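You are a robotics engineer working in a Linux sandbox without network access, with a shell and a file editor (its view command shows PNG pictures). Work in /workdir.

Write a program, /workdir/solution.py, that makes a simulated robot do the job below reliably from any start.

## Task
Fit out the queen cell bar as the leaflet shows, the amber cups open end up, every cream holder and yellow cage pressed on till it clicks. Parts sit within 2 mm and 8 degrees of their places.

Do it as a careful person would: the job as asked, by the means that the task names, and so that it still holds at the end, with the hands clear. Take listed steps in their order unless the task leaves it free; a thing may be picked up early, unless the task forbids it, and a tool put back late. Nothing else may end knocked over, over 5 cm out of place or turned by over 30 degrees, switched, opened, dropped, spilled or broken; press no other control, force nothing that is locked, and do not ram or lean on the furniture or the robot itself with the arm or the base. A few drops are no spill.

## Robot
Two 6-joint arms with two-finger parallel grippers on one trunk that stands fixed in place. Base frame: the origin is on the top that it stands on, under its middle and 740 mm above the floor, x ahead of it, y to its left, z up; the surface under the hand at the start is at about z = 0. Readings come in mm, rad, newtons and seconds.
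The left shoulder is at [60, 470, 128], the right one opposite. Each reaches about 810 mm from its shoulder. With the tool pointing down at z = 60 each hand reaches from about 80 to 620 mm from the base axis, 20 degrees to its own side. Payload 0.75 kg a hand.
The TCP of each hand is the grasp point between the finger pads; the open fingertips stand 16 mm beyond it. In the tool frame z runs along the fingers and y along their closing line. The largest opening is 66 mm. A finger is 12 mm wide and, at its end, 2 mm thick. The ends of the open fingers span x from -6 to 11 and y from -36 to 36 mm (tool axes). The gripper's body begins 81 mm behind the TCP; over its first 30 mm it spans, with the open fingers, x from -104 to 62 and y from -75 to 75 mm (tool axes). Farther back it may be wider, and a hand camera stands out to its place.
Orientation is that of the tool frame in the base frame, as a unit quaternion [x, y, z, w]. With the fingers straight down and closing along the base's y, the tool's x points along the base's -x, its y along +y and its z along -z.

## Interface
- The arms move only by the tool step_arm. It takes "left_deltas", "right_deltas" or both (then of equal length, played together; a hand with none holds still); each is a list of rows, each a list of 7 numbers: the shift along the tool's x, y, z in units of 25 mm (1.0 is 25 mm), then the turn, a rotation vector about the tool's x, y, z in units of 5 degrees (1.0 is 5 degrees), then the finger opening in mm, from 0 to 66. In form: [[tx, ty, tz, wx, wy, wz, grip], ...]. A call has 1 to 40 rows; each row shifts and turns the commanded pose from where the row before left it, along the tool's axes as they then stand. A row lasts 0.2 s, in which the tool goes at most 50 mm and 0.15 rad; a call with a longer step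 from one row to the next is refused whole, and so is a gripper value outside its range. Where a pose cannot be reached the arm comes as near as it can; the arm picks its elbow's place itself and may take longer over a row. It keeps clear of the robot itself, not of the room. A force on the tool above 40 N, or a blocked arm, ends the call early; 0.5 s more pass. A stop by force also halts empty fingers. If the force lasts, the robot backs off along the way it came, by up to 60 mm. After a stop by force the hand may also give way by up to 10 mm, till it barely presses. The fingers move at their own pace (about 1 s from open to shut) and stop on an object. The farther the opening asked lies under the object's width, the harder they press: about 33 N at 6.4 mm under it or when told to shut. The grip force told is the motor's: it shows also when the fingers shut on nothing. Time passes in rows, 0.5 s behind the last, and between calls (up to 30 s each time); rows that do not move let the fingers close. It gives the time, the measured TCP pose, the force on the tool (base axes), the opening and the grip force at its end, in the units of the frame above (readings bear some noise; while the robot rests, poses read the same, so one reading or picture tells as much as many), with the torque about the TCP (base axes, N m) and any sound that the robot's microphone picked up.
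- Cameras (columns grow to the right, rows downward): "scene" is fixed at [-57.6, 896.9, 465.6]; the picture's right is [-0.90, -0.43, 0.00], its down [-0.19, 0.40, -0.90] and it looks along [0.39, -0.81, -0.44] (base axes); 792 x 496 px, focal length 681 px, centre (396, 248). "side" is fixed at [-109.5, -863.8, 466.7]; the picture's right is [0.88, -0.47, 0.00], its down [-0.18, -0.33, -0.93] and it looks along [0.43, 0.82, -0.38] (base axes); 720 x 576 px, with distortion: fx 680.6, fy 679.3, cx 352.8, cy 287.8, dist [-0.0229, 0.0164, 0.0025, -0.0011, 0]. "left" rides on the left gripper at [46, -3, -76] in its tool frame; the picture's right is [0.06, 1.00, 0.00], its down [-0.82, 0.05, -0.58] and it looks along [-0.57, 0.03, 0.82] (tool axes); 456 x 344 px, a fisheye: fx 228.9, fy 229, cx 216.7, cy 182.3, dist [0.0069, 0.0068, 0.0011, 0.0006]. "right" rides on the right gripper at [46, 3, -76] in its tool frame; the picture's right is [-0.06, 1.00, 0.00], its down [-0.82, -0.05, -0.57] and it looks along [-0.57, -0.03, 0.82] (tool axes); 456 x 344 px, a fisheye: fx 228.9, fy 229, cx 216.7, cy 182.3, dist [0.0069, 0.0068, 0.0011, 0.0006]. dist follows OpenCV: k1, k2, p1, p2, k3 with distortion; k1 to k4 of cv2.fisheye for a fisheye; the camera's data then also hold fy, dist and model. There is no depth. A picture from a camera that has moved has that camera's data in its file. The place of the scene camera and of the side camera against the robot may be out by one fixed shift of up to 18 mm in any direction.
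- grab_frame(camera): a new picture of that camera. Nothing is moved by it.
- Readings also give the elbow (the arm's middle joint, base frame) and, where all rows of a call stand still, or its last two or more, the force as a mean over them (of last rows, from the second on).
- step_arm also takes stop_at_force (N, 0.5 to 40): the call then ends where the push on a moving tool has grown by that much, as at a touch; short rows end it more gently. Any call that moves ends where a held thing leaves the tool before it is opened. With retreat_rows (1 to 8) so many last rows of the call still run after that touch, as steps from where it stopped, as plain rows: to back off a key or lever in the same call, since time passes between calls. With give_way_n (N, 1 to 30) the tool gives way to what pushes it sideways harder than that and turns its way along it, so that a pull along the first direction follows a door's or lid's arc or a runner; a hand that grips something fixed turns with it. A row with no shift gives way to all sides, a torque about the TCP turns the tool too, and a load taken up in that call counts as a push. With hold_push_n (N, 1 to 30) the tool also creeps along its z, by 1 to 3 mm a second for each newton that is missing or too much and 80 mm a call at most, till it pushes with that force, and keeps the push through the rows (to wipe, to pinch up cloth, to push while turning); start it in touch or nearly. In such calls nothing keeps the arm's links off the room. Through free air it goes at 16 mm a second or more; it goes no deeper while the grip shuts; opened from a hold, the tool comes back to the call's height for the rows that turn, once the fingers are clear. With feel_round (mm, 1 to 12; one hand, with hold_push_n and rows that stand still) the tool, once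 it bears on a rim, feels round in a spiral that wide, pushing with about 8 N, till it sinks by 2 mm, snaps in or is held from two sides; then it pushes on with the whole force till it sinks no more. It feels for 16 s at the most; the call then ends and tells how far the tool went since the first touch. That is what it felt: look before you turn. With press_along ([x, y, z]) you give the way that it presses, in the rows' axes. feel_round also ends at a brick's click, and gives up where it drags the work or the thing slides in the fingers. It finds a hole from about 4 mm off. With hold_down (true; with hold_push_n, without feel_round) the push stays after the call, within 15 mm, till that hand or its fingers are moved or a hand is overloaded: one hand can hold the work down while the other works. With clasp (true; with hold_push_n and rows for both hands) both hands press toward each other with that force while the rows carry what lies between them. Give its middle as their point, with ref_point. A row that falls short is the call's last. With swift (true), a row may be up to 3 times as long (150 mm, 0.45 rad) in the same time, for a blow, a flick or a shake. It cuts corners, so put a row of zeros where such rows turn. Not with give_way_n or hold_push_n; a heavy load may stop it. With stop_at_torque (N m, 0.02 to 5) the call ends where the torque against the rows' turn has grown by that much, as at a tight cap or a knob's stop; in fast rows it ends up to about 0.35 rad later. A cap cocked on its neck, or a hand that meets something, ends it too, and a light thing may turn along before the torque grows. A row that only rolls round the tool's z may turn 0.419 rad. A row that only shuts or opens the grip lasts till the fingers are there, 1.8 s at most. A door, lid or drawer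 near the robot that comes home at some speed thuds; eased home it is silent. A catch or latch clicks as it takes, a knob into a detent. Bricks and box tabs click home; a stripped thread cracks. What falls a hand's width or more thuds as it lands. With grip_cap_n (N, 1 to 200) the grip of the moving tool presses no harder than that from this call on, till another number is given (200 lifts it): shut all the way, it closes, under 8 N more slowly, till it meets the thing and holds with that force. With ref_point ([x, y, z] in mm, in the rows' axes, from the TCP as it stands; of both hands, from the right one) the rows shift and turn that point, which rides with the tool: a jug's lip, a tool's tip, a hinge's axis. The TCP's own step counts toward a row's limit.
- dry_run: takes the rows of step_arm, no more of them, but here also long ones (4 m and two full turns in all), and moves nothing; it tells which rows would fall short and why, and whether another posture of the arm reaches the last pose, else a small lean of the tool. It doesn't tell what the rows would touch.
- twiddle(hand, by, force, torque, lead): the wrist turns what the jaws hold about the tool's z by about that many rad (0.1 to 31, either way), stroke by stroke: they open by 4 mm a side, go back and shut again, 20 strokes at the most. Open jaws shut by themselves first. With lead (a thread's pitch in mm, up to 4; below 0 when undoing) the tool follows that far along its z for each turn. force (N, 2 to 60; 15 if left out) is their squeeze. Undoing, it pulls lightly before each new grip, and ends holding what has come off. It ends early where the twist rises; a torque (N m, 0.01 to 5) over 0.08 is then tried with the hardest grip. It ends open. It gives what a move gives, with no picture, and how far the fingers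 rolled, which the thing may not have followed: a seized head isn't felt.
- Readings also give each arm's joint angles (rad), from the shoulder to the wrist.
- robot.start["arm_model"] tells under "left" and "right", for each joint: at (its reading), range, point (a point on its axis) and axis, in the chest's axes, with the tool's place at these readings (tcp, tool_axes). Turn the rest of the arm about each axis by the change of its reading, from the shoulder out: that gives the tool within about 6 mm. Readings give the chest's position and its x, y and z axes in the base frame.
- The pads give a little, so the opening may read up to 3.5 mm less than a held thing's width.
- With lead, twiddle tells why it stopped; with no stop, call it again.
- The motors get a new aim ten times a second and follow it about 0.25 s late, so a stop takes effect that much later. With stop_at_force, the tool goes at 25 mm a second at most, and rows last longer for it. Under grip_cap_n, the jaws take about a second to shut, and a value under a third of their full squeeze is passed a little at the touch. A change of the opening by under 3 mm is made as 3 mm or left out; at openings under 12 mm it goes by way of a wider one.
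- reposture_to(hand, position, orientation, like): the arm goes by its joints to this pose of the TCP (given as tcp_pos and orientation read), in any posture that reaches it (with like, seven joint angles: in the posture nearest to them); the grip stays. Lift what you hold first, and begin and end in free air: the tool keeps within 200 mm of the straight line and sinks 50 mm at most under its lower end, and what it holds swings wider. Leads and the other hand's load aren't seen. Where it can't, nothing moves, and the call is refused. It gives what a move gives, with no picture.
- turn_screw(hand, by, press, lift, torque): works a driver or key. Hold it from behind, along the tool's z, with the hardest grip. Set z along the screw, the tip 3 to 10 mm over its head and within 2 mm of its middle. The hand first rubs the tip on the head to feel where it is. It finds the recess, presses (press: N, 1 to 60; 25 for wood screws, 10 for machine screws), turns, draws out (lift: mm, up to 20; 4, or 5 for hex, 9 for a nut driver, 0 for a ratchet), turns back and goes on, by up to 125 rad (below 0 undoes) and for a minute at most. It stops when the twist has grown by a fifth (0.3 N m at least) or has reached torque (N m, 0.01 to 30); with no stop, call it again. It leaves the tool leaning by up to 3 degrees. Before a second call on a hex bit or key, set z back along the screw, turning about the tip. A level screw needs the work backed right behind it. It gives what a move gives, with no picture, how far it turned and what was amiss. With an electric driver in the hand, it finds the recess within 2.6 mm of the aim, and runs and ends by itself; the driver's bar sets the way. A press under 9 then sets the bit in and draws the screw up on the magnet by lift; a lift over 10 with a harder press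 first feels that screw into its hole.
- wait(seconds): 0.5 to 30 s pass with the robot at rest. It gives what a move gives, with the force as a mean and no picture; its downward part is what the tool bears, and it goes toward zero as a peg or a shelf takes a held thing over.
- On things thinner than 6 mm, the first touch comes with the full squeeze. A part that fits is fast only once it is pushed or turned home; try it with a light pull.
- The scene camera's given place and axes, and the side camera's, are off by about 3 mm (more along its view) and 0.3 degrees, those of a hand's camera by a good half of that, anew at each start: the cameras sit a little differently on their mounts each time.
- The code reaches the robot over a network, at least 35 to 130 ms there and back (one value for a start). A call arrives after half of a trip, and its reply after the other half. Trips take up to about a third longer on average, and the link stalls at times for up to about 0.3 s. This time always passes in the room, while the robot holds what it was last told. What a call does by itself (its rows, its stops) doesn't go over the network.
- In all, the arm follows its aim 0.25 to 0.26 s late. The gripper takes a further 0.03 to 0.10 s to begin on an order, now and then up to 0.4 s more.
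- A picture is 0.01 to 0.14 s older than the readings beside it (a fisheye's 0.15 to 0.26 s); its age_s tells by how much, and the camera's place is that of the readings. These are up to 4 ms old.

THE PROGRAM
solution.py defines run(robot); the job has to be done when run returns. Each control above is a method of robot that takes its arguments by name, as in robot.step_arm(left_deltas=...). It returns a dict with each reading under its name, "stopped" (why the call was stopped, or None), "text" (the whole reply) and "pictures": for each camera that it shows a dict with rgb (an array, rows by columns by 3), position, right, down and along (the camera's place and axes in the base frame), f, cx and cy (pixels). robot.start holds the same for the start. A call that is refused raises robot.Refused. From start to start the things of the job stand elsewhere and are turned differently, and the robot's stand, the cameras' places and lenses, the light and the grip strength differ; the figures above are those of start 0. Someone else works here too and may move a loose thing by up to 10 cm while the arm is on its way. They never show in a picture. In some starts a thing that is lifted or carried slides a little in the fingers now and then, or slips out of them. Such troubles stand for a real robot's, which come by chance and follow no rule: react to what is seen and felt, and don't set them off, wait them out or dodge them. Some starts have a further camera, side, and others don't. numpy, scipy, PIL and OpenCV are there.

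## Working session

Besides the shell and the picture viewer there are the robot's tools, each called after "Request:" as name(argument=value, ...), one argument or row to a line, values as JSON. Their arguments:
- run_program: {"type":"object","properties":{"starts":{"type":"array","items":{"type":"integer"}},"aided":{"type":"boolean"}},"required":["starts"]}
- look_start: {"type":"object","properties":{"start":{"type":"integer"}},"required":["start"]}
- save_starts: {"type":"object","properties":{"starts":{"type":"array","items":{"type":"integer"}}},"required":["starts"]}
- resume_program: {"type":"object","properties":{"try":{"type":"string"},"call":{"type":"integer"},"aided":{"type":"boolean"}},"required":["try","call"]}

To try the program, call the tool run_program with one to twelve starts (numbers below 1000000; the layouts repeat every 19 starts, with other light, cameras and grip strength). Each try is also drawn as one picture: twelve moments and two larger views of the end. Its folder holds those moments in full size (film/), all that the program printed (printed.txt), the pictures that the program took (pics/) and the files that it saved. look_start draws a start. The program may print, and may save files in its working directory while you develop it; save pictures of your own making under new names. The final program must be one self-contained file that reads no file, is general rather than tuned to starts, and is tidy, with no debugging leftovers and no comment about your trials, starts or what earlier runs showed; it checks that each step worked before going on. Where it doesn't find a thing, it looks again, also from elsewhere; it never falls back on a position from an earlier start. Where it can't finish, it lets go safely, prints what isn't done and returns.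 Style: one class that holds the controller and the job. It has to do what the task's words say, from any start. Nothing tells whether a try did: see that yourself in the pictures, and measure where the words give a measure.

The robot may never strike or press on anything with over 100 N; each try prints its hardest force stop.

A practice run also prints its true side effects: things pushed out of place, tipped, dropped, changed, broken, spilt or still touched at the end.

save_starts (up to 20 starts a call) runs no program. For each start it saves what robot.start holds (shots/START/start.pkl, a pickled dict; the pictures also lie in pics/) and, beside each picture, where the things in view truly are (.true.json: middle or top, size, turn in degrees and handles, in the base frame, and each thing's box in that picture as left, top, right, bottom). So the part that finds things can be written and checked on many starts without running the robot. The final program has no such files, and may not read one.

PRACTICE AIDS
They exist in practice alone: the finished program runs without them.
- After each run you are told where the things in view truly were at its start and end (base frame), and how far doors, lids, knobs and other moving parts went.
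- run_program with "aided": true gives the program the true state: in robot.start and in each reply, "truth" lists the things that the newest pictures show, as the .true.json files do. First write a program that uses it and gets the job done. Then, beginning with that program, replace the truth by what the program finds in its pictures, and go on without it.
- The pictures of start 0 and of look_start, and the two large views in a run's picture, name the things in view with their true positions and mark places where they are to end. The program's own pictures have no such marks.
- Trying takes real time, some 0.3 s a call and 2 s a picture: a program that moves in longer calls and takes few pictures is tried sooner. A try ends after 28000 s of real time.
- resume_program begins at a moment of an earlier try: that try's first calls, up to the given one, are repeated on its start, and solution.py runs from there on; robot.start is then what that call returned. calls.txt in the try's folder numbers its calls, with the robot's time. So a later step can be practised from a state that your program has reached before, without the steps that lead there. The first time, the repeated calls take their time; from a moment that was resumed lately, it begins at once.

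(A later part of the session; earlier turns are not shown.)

View /workdir/runs/023_start0/film.png

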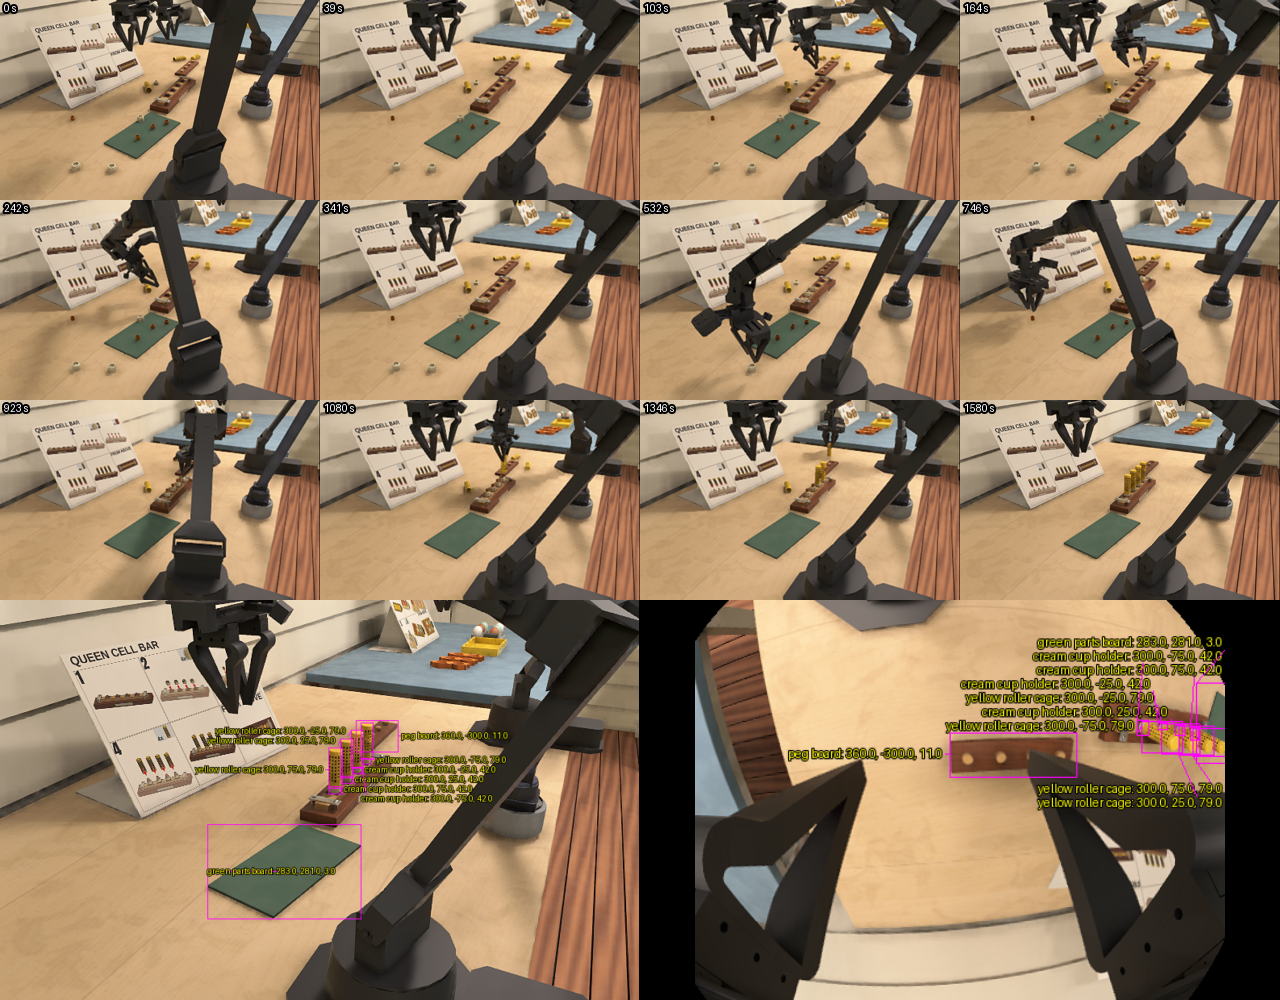

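```bash
cd /workdir && ls && wc -l src/* && cat src/10_head.py src/20_arm.py
```

```text
D1.pkl
D2.pkl
D3.pkl
S.pkl
built.py
cal0.pkl
cal1.py
cal2.py
cal3.py
cal4.py
dev.py
devlib.py
ds.py
dv.py
e1.py
e2.py
e3.py
fg.py
fg2.py
fits_cage.pkl
fits_cup.pkl
fits_holder.pkl
fr.py
fr2.py
jig0.py
jig1.py
jig2.py
kin.py
lib0.py
lib1.py
mk.py
mont.py
o.sh
pics
runs
shots
solution.py
src
src_bak1
start0
sv.py
t1.py
t10.py
t11.py
t12.py
t13.py
t2.py
t3.py
t4.py
t5.py
t6.py
t7.py
t8.py
t9.py
top.py
truth.pkl
v
wr.py
x0.py
x1.py
x2.py
  332 src/10_head.py
  206 src/20_arm.py
  225 src/30_view.py
  123 src/40_plan.py
  129 src/50_parts.py
  112 src/60_survey.py
  136 src/70_choose.py
  174 src/80_handle.py
   99 src/90_job.py
 1536 total
"""Fits out the queen cell bar: holders on the studs, cups in the holders, cages over the cups."""
import functools
import itertools
from types import SimpleNamespace as Record

import cv2
import numpy as np
from scipy import ndimage
from scipy.spatial.transform import Rotation

HANDS = ("left", "right")
MOVING_JOINTS = [0, 1, 3, 4, 5, 6]
EX, EY, UP = np.eye(3)
TOOL_DOWN = np.diag([-1.0, 1.0, -1.0])

# The arm: masses in kg, give of the joints in rad per N m, their slack in rad (bare, per N m).
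LINK_MASSES = (0.8, 0.7, 0.8)
JOINT_GIVE = np.array([0.0, 3.4, 2.8, 0.0, 0.0, 0.0]) * 1e-3
JOINT_SLACK = np.array([4.8, 2.5, 6.8, 2.2, 1.5, 4.0]) * 1e-3
SLACK_PER_LOAD = np.array([0.0, 1.35, 0.0, 0.0, 0.0, 0.0]) * 1e-3
LINK_FLEX = np.array([0.0, 0.0, 1.5, 3.0, 2.5, 0.0]) * 1e-3
# How far a joint's command has to lead its reading, in rad, for each N m that it is to press with.
JOINT_YIELD = np.array([23.3, 3.8, 4.4, 100.0, 27.0, 96.0]) * 1e-3
# Spread of the calibration's unknowns: joint offsets, flex of the links, camera shift, camera turn.
CALIBRATION_SPREAD = np.r_[0.02, 0.02, 0.02, 0.05, 0.05, 0.07, 0.0007, 0.0012, 0.003, 0.003,
                           [2.0] * 3, [0.004] * 3]

# One finger's outline as its camera sees it (tool frame, y from the pad's face, mm):
# outer knuckle, near corner of the tip, far corner of the tip, far edge of the pad.
FINGER_OUTLINE = np.array([[17.6, 19.3, -30.5], [7.6, 0.0, 18.0], [-2.0, 0.0, 18.0], [-20.6, 4.5, -43.3]])

# The hand's hull (tool frame, mm). A finger's sections: z, least x, greatest x, thickness, margin.
FINGER_SECTIONS = ((17, -5, 11, 3, 0), (7, -7, 12, 7, 1), (-5, -11, 14, 11, 2), (-18, -15, 16, 16, 3),
                   (-32, -19, 18, 21, 4), (-48, -23, 23, 27, 6), (-64, -25, 25, 32, 8))
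BODY_HULL = np.array([[x, y, z, 10] for x in np.linspace(-104, 62, 9) for y in np.linspace(-75, 75, 8)
                      for z in (-81, -111, -150) if z == -81 or x in (-104, 62) or abs(y) == 75])
FINGERTIP, TIP_HALF_WIDTH = np.array([2.5, 0.0, 17.0]), 8.0
PITCHES = (-55, -45, -30, -15, 0, 15, 25, 35)
PITCH_LIMITS = (-70.0, 50.0)
APPROACH = 30.0
# Ways round an obstacle, smallest first: the arm is raised, drawn in and swung aside.
DETOURS = sorted((np.array([swing, -lift - 0.6 * fold, fold, 0, 0, 0])
                  for lift in (0, 0.06, 0.13, 0.22, 0.35, 0.5, 0.8) for fold in (0, 0.4, 0.8, 1.3)
                  for swing in (0, -0.15, 0.15, -0.4, 0.4)), key=lambda detour: np.abs(detour) @ [3, 2, 0, 0, 0, 0])

# The jig in its own frame (y along the bar), as boxes: y of the middle, half x, half y, foot, top.
JIG_FOOT = 0.9
SOCKET_YS = (-75.0, -25.0, 25.0, 75.0)
JIG_BOXES = np.array([[0, 34.3, 144.1, 0, 19.3], [0, 13.1, 129.7, 19.3, 31.6]]
                     + [[y, 12.3, 12.35, 31.6, 32.8] for y in SOCKET_YS]
                     + [[y, 27.8, 7.8, 32.5, 34.5] for y in (-116, 116)]) + [0, 0, 0, JIG_FOOT, JIG_FOOT]
PLATE_TOP = JIG_BOXES[2, 4]

# Where the left hand looks over the table from (x, y, pitch); the right one mirrors it.
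OVERVIEW_STOPS = ((260, 420, 5), (380, 450, -8), (380, 200, -8), (270, 120, 5), (150, 210, 3))
HEADINGS = np.arange(-180.0, 180.0, 20.0)
PLAN_CELL = 3.0
PLAN_GRID = np.moveaxis(np.mgrid[-60:730:PLAN_CELL, -750:660:PLAN_CELL], 0, -1)
# The boards' looks and half sizes; the leaflet's half width and lean.
BOARDS = {"green": (60.0, 110.0, 2.5), "brown": (25.0, 100.0, 11.0)}
LEAFLET_HALF, LEAFLET_LEAN = 210.0, 34.0

# Light wood: lightness, redness and blueness as logarithms, and how far cameras and light may take them.
WOOD_TONES, WOOD_TONE_SPREAD = np.array([5.1, 0.21, -0.32]), np.array([0.7, 0.16, 0.22])

# The parts, in mm about their middles, in the order in which they are fitted.
# seat: the height of a fitted part's middle over the socket plate. entry: how much higher it first meets anything.
# width: what the fingers read when they hold it. squeeze: their force. slant: how aslant it may be set down.
# holds: where along its axis the fingertips go when it stands, and when it lies.
# pixel, scale: the grain at which it is matched. least: the score of a match that is to be believed.
# profile: radius and height of each corner from the foot's middle to the top's, and the shade of the face after it.
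SHAPES = {
    "holder": Record(radius=11.0, half=8.0, seat=8.0, entry=8.0, width=21.0, squeeze=200, slant=20,
                     holds=((-4, -2, 0), (0.5,)), pixel=0.5, scale=2.0, least=60, slots=0, profile=np.array([
        [0, -0.5, -0.7], [7, -0.5, -0.8], [7, -8, 0], [11, -8, -0.45], [11, 3, -0.36], [9.5, 3, -0.2], [9.5, 6.7, -0.08],
        [8.05, 8, 0], [7.05, 8, 0], [6.1, 6.6, -0.5], [6.1, 3.5, -0.29], [0, 3.5, 0]])),
    "cup": Record(radius=6.0, half=6.5, seat=17.8, entry=5.0, width=11.0, squeeze=12, slant=15,
                  holds=((0.5, 2), (-2.5,)), pixel=0.4, scale=2.0, least=70, slots=0, profile=np.array([
        [0, -6.5, 0], [4.9, -6.5, -0.1], [5.5, 6.5, 0], [4, 6.5, -0.93], [3.6, -5, -1.3], [0, -5, 0]])),
    "cage": Record(radius=11.5, half=34.0, seat=45.3, entry=13.0, width=21.0, squeeze=200, slant=0,
                   holds=((12, 18), (8, 0, 18, -8, -18, 26, -26)), pixel=0.8, scale=4.0, least=700, slots=8, profile=np.array([
        [0, 32, -0.7], [9.4, 32, -0.65], [9.4, -34, 0], [11, -34, 0], [11, -24.2, -0.15], [10.8, 26.6, 0],
        [10.8, 34, 0], [0, 34, 0]])),
}
KINDS = list(SHAPES)
# How a rendering's layers (outline, shade, normals, rim of the outline) usually show in the likeness and in
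# the lightness: their strengths, the spread of these, and the picture's noise.
LAYER_MODELS = ((np.array([0.85, 0, 0, 0, 0, 0]), np.array([0.06, 0.1, 0.01, 0.01, 0.01, 0.3]), 0.25),
                (np.array([0, 1.0, 0, 0, 0.22, 0]), np.array([0.4, 0.06, 0.1, 0.1, 0.1, 0.1]), 0.2))
SLOTTED_FACE = 4


def unit(v):
    v = np.asarray(v, float)
    return v / np.maximum(np.linalg.norm(v, axis=-1, keepdims=True), 1e-12)


def turn(vector):
    """The rotation matrix of a rotation vector."""
    return cv2.Rodrigues(np.asarray(vector, float))[0]


def turn_of(matrix):
    return Rotation.from_matrix(matrix).as_rotvec()


def about(axis, degrees):
    return turn(np.radians(degrees) * np.asarray(axis, float))


def tool_axes(heading, pitch):
    """The tool pointing down, its camera away from the heading; a pitch below 0 points it toward the heading."""
    return about(UP, heading) @ TOOL_DOWN @ about(EY, pitch)


def bearing(vector):
    return np.degrees(np.arctan2(vector[1], vector[0]))


def wrap(degrees):
    return (degrees + 180) % 360 - 180


def angle_between(a, b):
    return np.degrees(np.arccos(np.clip(np.dot(unit(a), unit(b)), -1, 1)))


def nearest_rotation(matrix):
    u, _, vt = np.linalg.svd(np.asarray(matrix, float))
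    return u @ vt


def frame_of(axis):
    """Some right-handed axes whose third is this direction."""
    x, y, z = axis / np.linalg.norm(axis)
    sign = 1.0 if z >= 0 else -1.0
    k = -1 / (sign + z)
    return np.array([[1 + sign * x * x * k, x * y * k, x], [sign * x * y * k, sign + y * y * k, y], [-sign * x, -y, z]])


def rim_points(axis, radius, half):
    """Points round both ends and the middle of a cylinder."""
    angles = np.linspace(0, 2 * np.pi, 8, endpoint=False)
    return np.array([[radius * np.cos(a), radius * np.sin(a), h] for a in angles for h in (-half, 0, half)]) @ frame_of(axis).T


def outline_of(part):
    shape = SHAPES[part.kind]
    return part.centre + rim_points(part.axis, shape.radius, shape.half)


def reach_down(kind, axis):
    """How far below its middle a part's lowest point lies."""
    return SHAPES[kind].half * abs(axis[2]) + SHAPES[kind].radius * np.hypot(*axis[:2])


def lean_of(held):
    """The pitch of the tool at which the part that it holds is upright."""
    return np.degrees(np.arctan2(held.axis[0], -held.axis[2]))


def loose_ways(axis, across, height, tilt):
    """The ways in which a part that is not held may be off."""
    return np.r_[np.c_[np.diag([across, across, height]), np.zeros((3, 3))],
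                 np.c_[np.zeros((2, 3)), frame_of(axis)[:, :2].T * tilt]]


def jacobian(function, x, steps):
    """The function's value at x and its derivatives by forward differences."""
    value = function(x)
    columns = [(function(x + step * e) - value) / step for step, e in zip(steps, np.eye(len(x)))]
    return value, np.array(columns).T


def sample(image, pixels, interpolation=cv2.INTER_LINEAR):
    pixels = np.asarray(pixels, np.float32)
    return cv2.remap(image, pixels[..., 0], pixels[..., 1], interpolation)


def to_pixels(lens, points):
    """Projects points of the camera's frame through a fisheye."""
    radius = np.maximum(np.hypot(points[..., 0], points[..., 1]), 1e-9)
    theta = np.arctan2(radius, points[..., 2])
    bent = theta * np.polyval([*lens.dist[::-1], 1.0], theta ** 2)
    return points[..., :2] * (bent / radius)[..., None] * lens.focal + lens.centre


def to_rays(lens, pixels):
    flat = (np.asarray(pixels, float) - lens.centre) / lens.focal
    bent = np.maximum(np.linalg.norm(flat, axis=-1), 1e-9)
    theta = bent
    for _ in range(8):
        theta = bent / np.polyval([*lens.dist[::-1], 1.0], theta ** 2)
    return np.concatenate([flat * (np.sin(theta) / bent)[..., None], np.cos(theta)[..., None]], -1)


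def rays_hit_box(points, eye, low, high):
    """Tells for each point whether the box lies between it and the eye."""
    way = eye - points + 1e-9
    first, second = (low - points) / way, (high - points) / way
    enter, leave = np.minimum(first, second).max(1), np.maximum(first, second).min(1)
    return (enter < leave) & (leave > 0) & (enter < 1)


def ramp(values, low, high):
    return np.clip((values - low) / (high - low), 0, 1)


def likeness(kind, tones):
    """From 0 to 1, how much each pixel's tones are those of a thing of this kind."""
    light, red, blue = np.moveaxis(tones, -1, 0)
    green = -red - 0.6 * blue
    if kind == "cage":
        return ramp(blue, -0.25, -0.8) * ramp(green, -0.05, 0.25)
    if kind == "cup":
        return ramp(red, 0.1, 0.35) * ramp(blue, -0.2, -0.6)
    if kind == "holder":
        return ramp(green, 0.005, 0.07) * ramp(red, -0.01, -0.08) * ramp(red, -0.33, -0.17) * ramp(light, -1.3, -0.9)
    if kind == "far holder":
        return likeness("holder", tones) * ramp(light, 0.25, 0.13)
    if kind == "green":
        return ramp(red, -0.2, -0.35) * ramp(green, 0.15, 0.3)
    if kind == "brown":
        return ramp(red, 0.1, 0.25) * ramp(blue, -0.6, -0.35)
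    if kind == "table":
        return ramp(np.abs(red), 0.12, 0.06) * ramp(np.abs(blue), 0.16, 0.1) * ramp(light, -0.7, -0.5)
    if kind == "jig":
        return ramp(light, -0.35, -0.75) * ramp(red, -0.05, 0.05) - 0.4
    return ramp(blue, 0.07, 0.16) * ramp(light, -0.8, -0.5)


def render(shape, centre, axis, eye, rays, softness):
    """The layers of a part's look along rays from an eye."""
    frame = frame_of(axis)
    origin, ways = (eye - centre) @ frame, rays.reshape(-1, 3) @ frame
    flat, toward = (ways[:, :2] ** 2).sum(1), ways[:, :2] @ origin[:2]
    near = np.flatnonzero(toward ** 2 >= flat * (origin[:2] @ origin[:2] - shape.radius ** 2))
    ways, flat, toward = ways[near], flat[near], toward[near]
    corners, edges = shape.profile[:-1, :2], np.diff(shape.profile[:, :2], axis=0)
    outward, upward = unit(edges[:, ::-1] * [1, -1]).T[..., None]
    gap = outward * corners[:, :1] + upward * (corners[:, 1:] - origin[2])
    a = outward ** 2 * flat - (upward * ways[:, 2]) ** 2 + 1e-15
    b = outward ** 2 * toward + upward * ways[:, 2] * gap
    c = outward ** 2 * (origin[:2] @ origin[:2]) - gap ** 2
    depths = (-b - np.sign(outward) * np.sqrt(np.maximum(b * b - a * c, 0))) / a
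    radii = np.sqrt(np.maximum(origin[:2] @ origin[:2] + depths * (2 * toward + depths * flat), 1e-9))
    across, up = radii - corners[:, :1], origin[2] + depths * ways[:, 2] - corners[:, 1:]
    along = (across * edges[:, :1] + up * edges[:, 1:]) / (edges ** 2).sum(1, keepdims=True)
    depths[(np.abs(across * outward + up * upward) > 1e-3) | (np.abs(along - 0.5) > 0.5)] = np.inf
    hit = np.flatnonzero(depths.min(0) < np.inf)
    face = depths[:, hit].argmin(0)
    points = origin + depths[face, hit, None] * ways[hit]
    normals = np.c_[points[:, :2] / radii[face, hit, None] * outward[face], upward[face]] @ frame.T
    layers = np.zeros((rays[..., 0].size, 5), np.float32)
    ripple = np.cos(2 * np.pi * shape.slots * along[face, hit]) * (face == SLOTTED_FACE) * bool(shape.slots)
    layers[near[hit]] = np.c_[np.ones(len(hit)), shape.profile[face, 2] * (1 - ripple), normals]
    layers = blur(layers.reshape(*rays.shape[:2], 5), softness)
    return np.dstack([layers, 4 * layers[..., 0] * (1 - layers[..., 0])])


def blur(image, sigma):
    return cv2.GaussianBlur(image, (0, 0), sigma)


def match_plan(plan, pattern, reach, yaws):
    """For each cell of a plan, the best score of a pattern of weights(x, y), and the turn that gives it."""
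    count = int(reach / PLAN_CELL)
    grid = np.moveaxis(np.mgrid[-count:count + 1, -count:count + 1], 0, -1) * PLAN_CELL
    patterns = [pattern(*np.moveaxis(grid @ about(UP, yaw)[:2, :2], -1, 0)).astype(np.float32) for yaw in yaws]
    scores = np.array([cv2.filter2D(plan, -1, weights, borderType=cv2.BORDER_CONSTANT) for weights in patterns])
    return scores.max(0), np.asarray(yaws)[scores.argmax(0)]


def best_match(plan, pattern, reach, yaws):
    """The score, place and turn of a pattern's best match in a plan."""
    scores, turns = match_plan(plan, pattern, reach, yaws)
    cell = np.unravel_index(scores.argmax(), scores.shape)
    return scores[cell], np.r_[PLAN_GRID[cell], 0], turns[cell]


def slab_pattern(half_x, half_y, rim, x, y):
    """A rectangle against its surroundings."""
    outside = np.maximum(np.abs(x) - half_x, np.abs(y) - half_y)
    inner = ramp(outside, PLAN_CELL / 2, -PLAN_CELL / 2)
    outer = (1 - inner) * (outside < rim)
    return inner / inner.sum() - 1.5 * outer / outer.sum()


def leaflet_pattern(x, y):
    """The strip over the leaflet's foot against the table before and beside it."""
    strip = (x > 0) & (x < 24) & (np.abs(y) < LEAFLET_HALF)
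    around = (np.abs(x) < 24) & (np.abs(y) < LEAFLET_HALF + 30) & ~strip
    return strip / strip.sum() - around / around.sum()


def jig_pattern(x, y):
    """The jig's dark base and plates against its light bar and the table."""
    x, y = np.abs(x), np.abs(y)
    base = (x < 35) & (y < 145)
    light = (x < 13) & (y < 130) & (np.abs(np.abs(y - 50) - 25) > 12)
    return (base - 2.5 * light - 0.8 * ((x < 52) & (y < 175) & ((x > 39) | (y > 150)))) / base.sum()


def box(middle, axes, half):
    return np.r_[middle, np.ravel(axes), half]


def distances(points, boxes):
    """From each point to the nearest of the boxes."""
    local = np.matmul(points - boxes[:, None, :3], boxes[:, 3:12].reshape(-1, 3, 3))
    beyond = np.abs(local) - boxes[:, None, 12:]
    return (np.linalg.norm(np.maximum(beyond, 0), axis=-1) + np.minimum(beyond.max(-1), 0)).min(0)


def hidden(points, eye, boxes):
    """Tells for each point whether one of the boxes hides it from the eye."""
    frames = [(each[:3], each[3:12].reshape(3, 3), each[12:]) for each in boxes]
    return np.any([rays_hit_box((points - middle) @ axes, (eye - middle) @ axes, -half, half)
                   for middle, axes, half in frames], 0)


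@functools.lru_cache(None)
def hand_hull(opening):
    """Spheres (x, y, z, radius) that cover the fingers and the gripper's body."""
    fingers = [[x, side * (opening / 2 + y), z, margin] for z, low, high, thickness, margin in FINGER_SECTIONS
               for x in np.linspace(low, high, 3) for y in (0, thickness) for side in (-1, 1)]
    return np.r_[fingers, BODY_HULL]


class Setback(Exception):
    """A step did not work; the job looks again and goes on."""


class QueenCellBar:
    """The controller of both arms and the job."""

    def __init__(self, robot):
        self.robot = robot
        self.reply = robot.start
        self.arms = {hand: self.build_arm(hand) for hand in HANDS}
        self.jig = None
        self.jig_sightings = []
        self.fixtures = {}
        self.table = np.ones(PLAN_GRID.shape[:2], np.float32)
        self.parts = []
        self.misses = []
        self.clicks = 0
        self.sockets = [Record(y=y, stack=[]) for y in SOCKET_YS]

    # ------------------------------------------------------------------ kinematics

    def build_arm(self, hand):
        """Takes an arm's dimensions from the robot's own model."""
        start = self.robot.start
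        model = start["arm_model"][hand]
        chest = np.array(start["chest axes"], float).T
        points = np.array(model["point"], float)[MOVING_JOINTS] @ chest.T + start["chest position"]
        tcp = chest @ model["tcp"] + start["chest position"]
        shoulder, elbow, wrist = points[1], points[2], points[4]
        upper = np.linalg.norm(elbow - shoulder)
        side = chest @ model["axis"][1]
        lean = np.arctan2((elbow - shoulder) @ np.cross(side, UP), (elbow - shoulder)[2])
        arm = Record(hand=hand, shoulder=shoulder, upper=upper, fore=np.linalg.norm(wrist - elbow),
                     tool=np.linalg.norm(tcp - wrist), crank=lean - model["at"][1],
                     sense=np.sign(model["axis"][0][2]), limits=np.array(model["range"])[MOVING_JOINTS],
                     calibration=np.zeros(len(CALIBRATION_SPREAD)), finger_fit=None,
                     bias=np.zeros(6), play=np.zeros(6), grip=66.0, held=None, lens=None, table_tones=[], parked=False)
        arm.q = self.read_joints(arm)
        arm.home = self.posture(arm, shoulder * [1, 0.9, 0] + [200, 0, 300], TOOL_DOWN)
        arm.command = arm.q + self.sag(arm, arm.q)
        return arm

    @staticmethod
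    def chain(arm, q):
        """The tool's place and axes at these joint angles, with a point and the axis of each joint."""
        base = turn(UP * arm.sense * q[0])
        side = base[:, 1]
        elbow = arm.shoulder + arm.upper * (base @ [np.sin(q[1] + arm.crank), 0, np.cos(q[1] + arm.crank)])
        fore = base @ turn(EY * (q[1] + q[2])) @ turn(UP * arm.sense * q[3])
        wrist = elbow + arm.fore * fore[:, 2]
        axes = fore @ turn(EY * q[4]) @ turn(UP * arm.sense * q[5])
        return (wrist + arm.tool * axes[:, 2], axes,
                np.array([arm.shoulder, arm.shoulder, elbow, wrist, wrist, wrist]),
                np.array([UP * arm.sense, side, side, fore[:, 2] * arm.sense, fore[:, 1], axes[:, 2] * arm.sense]))

    @staticmethod
    def posture(arm, place, axes):
        """The joint angles that reach a pose, the wrist always bent the same way; None if it is too far."""
        reach = place - arm.tool * axes[:, 2] - arm.shoulder
        span, a, b = np.linalg.norm(reach), arm.upper, arm.fore
        if not abs(a - b) + 1 < span < a + b - 1e-3:
            return None
        heading, slope = np.arctan2(reach[1], reach[0]), np.arctan2(np.hypot(*reach[:2]), reach[2])
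        shoulder = slope - np.arccos((a * a + span * span - b * b) / (2 * a * span)) - arm.crank
        fore = slope + np.arccos((b * b + span * span - a * a) / (2 * b * span))
        w = (turn(UP * heading) @ turn(EY * fore)).T @ axes
        return np.array([arm.sense * heading, shoulder, fore - shoulder, arm.sense * np.arctan2(w[1, 2], w[0, 2]),
                         np.arccos(np.clip(w[2, 2], -1, 1)), arm.sense * np.arctan2(w[2, 1], -w[2, 0])])

    def loads(self, arm, q):
        """The torque that the arm's own weight puts on each joint, in N m."""
        place, axes, points, joint_axes = self.chain(arm, q)
        centres = (0.4 * points[1] + 0.6 * points[2], (points[2] + points[4]) / 2, place - 110 * axes[:, 2])
        torques = np.zeros(6)
        for mass, centre, carriers in zip(LINK_MASSES, centres, (2, 3, 6)):
            lever = (centre - points[:carriers]) * 9.81e-3 * mass
            torques[:carriers] += lever[:, 0] * joint_axes[:carriers, 1] - lever[:, 1] * joint_axes[:carriers, 0]
        return torques

    def sag(self, arm, q):
        return -JOINT_GIVE * self.loads(arm, q)

    def slack(self, arm, q):
        return JOINT_SLACK + SLACK_PER_LOAD * np.abs(self.loads(arm, q))

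    def joint_errors(self, arm, q, calibration=None):
        """How far the links truly stand from the motors' readings."""
        calibration = arm.calibration if calibration is None else calibration
        return calibration[:6] + (LINK_FLEX + np.r_[0, calibration[6:10], 0]) * self.loads(arm, q)

    def pose(self, arm, q=None, calibration=None):
        """The tool's true place and axes at these readings (by default the present ones)."""
        q = arm.q if q is None else q
        return self.chain(arm, q + self.joint_errors(arm, q, calibration))[:2]

    def solve(self, arm, place, axes):
        """The readings at which the tool truly has this pose, or None."""
        q = self.posture(arm, place, axes)
        return None if q is None else q - self.joint_errors(arm, q)

    def read_joints(self, arm):
        """The joint readings, refined by the finer reading of the tool's pose."""
        rough = np.array(self.reply[f"{arm.hand}_joint angles"], float)[MOVING_JOINTS]
        axes = Rotation.from_quat(self.reply[f"{arm.hand}_orientation"]).as_matrix()
        return self.refine_joints(arm, rough, np.array(self.reply[f"{arm.hand}_tcp_pos"], float), axes, 0.002)

    def refine_joints(self, arm, rough, place, axes, axes_spread):
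        now, now_axes, points, joint_axes = self.chain(arm, rough)
        rows = np.r_[np.cross(joint_axes, now - points).T / 0.1, joint_axes.T / axes_spread, np.eye(6) / 0.002]
        gaps = np.r_[(place - now) / 0.1, turn_of(axes @ now_axes.T) / axes_spread, np.zeros(6)]
        return rough + np.linalg.lstsq(rows, gaps, rcond=None)[0]

    # ------------------------------------------------------------------ motion

    def take(self, reply):
        """Notes a reply's readings, and where each joint stands within its slack."""
        self.reply = reply
        heard = [line for line in reply["text"].splitlines() if line.startswith("heard")]
        self.clicks += any("snap" in line or "click" in line for line in heard)
        for arm in self.arms.values():
            arm.q = self.read_joints(arm)
            lag, slack = arm.command - arm.q - self.sag(arm, arm.q), self.slack(arm, arm.q)
            arm.play = np.clip(lag - arm.bias, -slack, slack)
            arm.bias = np.clip(lag - arm.play, -0.03, 0.03)
        return reply

    def opening(self, arm):
        return self.reply[f"{arm.hand}_opening"]

    def between(self, arm, start, end, step=30.0):
        """Joint angles evenly spaced from start to end, each a short row from the one before."""
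        swing = np.abs(end - start)
        length = np.linalg.norm(self.chain(arm, end)[0] - self.chain(arm, start)[0])
        count = int(max(length / step, swing.sum() / 0.14, swing[:3].max() / 0.06)) + 1
        return list(np.linspace(start, end, count + 1)[1:])

    def send(self, arm, commands, rest=0, **options):
        """Plays a list of joint commands as rows of step_arm, then some rows that stand still."""
        knots = [arm.command, *commands]
        commands = [q for a, b in zip(knots, knots[1:]) for q in self.between(arm, a, b)] + [knots[-1]] * rest
        for first in range(0, len(commands), 40):
            batch = commands[first:first + 40]
            poses = [self.chain(arm, q)[:2] for q in [arm.command] + batch]
            rows = [[*(axes.T @ (end - start) / 25), *(np.degrees(turn_of(axes.T @ end_axes)) / 5), arm.grip]
                    for (start, axes), (end, end_axes) in zip(poses, poses[1:])]
            reply = self.robot.step_arm(**{f"{arm.hand}_deltas": np.array(rows).tolist()}, **options)
            arm.command = batch[-1]
            self.take(reply)
            if reply["stopped"]:
                arm.command, arm.bias = arm.q, np.zeros(6)
                raise Setback(f"the {arm.hand} arm stopped: {reply['stopped']}")
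        return self.reply

    def aim_for(self, arm, q, motion):
        """The command that brings the joints to q, each coming from the side that its motion tells."""
        play = np.where(np.abs(motion) > 4e-4, np.sign(motion) * self.slack(arm, q), arm.play)
        return q + self.sag(arm, q) + arm.bias + play

    def glide(self, arm, place, axes=None, step=8.0):
        """Moves the tool along a straight line to a pose."""
        here, here_axes = self.pose(arm)
        swing = np.zeros(3) if axes is None else turn_of(axes @ here_axes.T)
        count = int(max(np.linalg.norm(place - here) / step, np.linalg.norm(swing) / 0.08)) + 1
        path = [arm.q]
        for share in np.arange(1, count + 1) / count:
            q = self.solve(arm, here + share * (place - here), turn(share * swing) @ here_axes)
            if q is None or np.abs(q - path[-1]).max() > 0.6:
                raise Setback("a place is out of reach")
            path.append(q)
        return self.send(arm, [self.aim_for(arm, q, q - arm.q) for q in path[1:]])

    def reposture(self, arm, q):
        """Goes by the joints to these readings; this also makes the commanded pose known again."""
        command = q + self.sag(arm, q)
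        place, axes = self.chain(arm, command)[:2]
        reply = self.robot.reposture_to(hand=arm.hand, position=place.tolist(),
                                        orientation=Rotation.from_matrix(axes).as_quat().tolist(),
                                        like=np.insert(command, 2, 0.0).tolist())
        arm.command, arm.bias = command, np.zeros(6)
        return self.take(reply)

    def settle(self, arm, place, axes, tip, tolerance=0.4, height_tolerance=1.0, tries=10):
        """Nudges the joints till a point of the tool lies where that pose would put it."""
        goal = place + axes @ tip
        weights = np.r_[1, 1, tolerance / height_tolerance, [25.0] * 3]
        for attempt in range(tries + 1):
            here, here_axes, points, joint_axes = self.chain(arm, arm.q + self.joint_errors(arm, arm.q))
            point = here + here_axes @ tip
            error = np.r_[goal - point, turn_of(axes @ here_axes.T)]
            if attempt == tries or (np.linalg.norm(error[:2]) < tolerance and abs(error[2]) < height_tolerance
                                    and np.linalg.norm(error[3:]) < 0.025):
                return error[:3]
            rates = np.r_[np.cross(joint_axes, point - points).T, joint_axes.T] * weights[:, None]
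            choices = []
            for used in itertools.product((0, 1), repeat=3):
                free = np.array(used + (1, 1, 1), bool)
                motion = np.zeros(6)
                motion[free] = np.linalg.solve(rates[:, free].T @ rates[:, free] + 30 * np.eye(free.sum()),
                                               rates[:, free].T @ (error * weights))
                reversals = (motion[:3] * arm.play[:3] < 0).sum()
                cost = ((rates @ motion - error * weights) ** 2).sum() + (0.3 * sum(used) + reversals) * tolerance ** 2
                choices.append((cost, motion))
            motion = min(choices, key=lambda choice: choice[0])[1]
            self.send(arm, [self.aim_for(arm, arm.q + motion, motion)])

    def set_grip(self, arm, opening, **options):
        arm.grip = float(opening)
        return self.send(arm, [], rest=2, **options)
```

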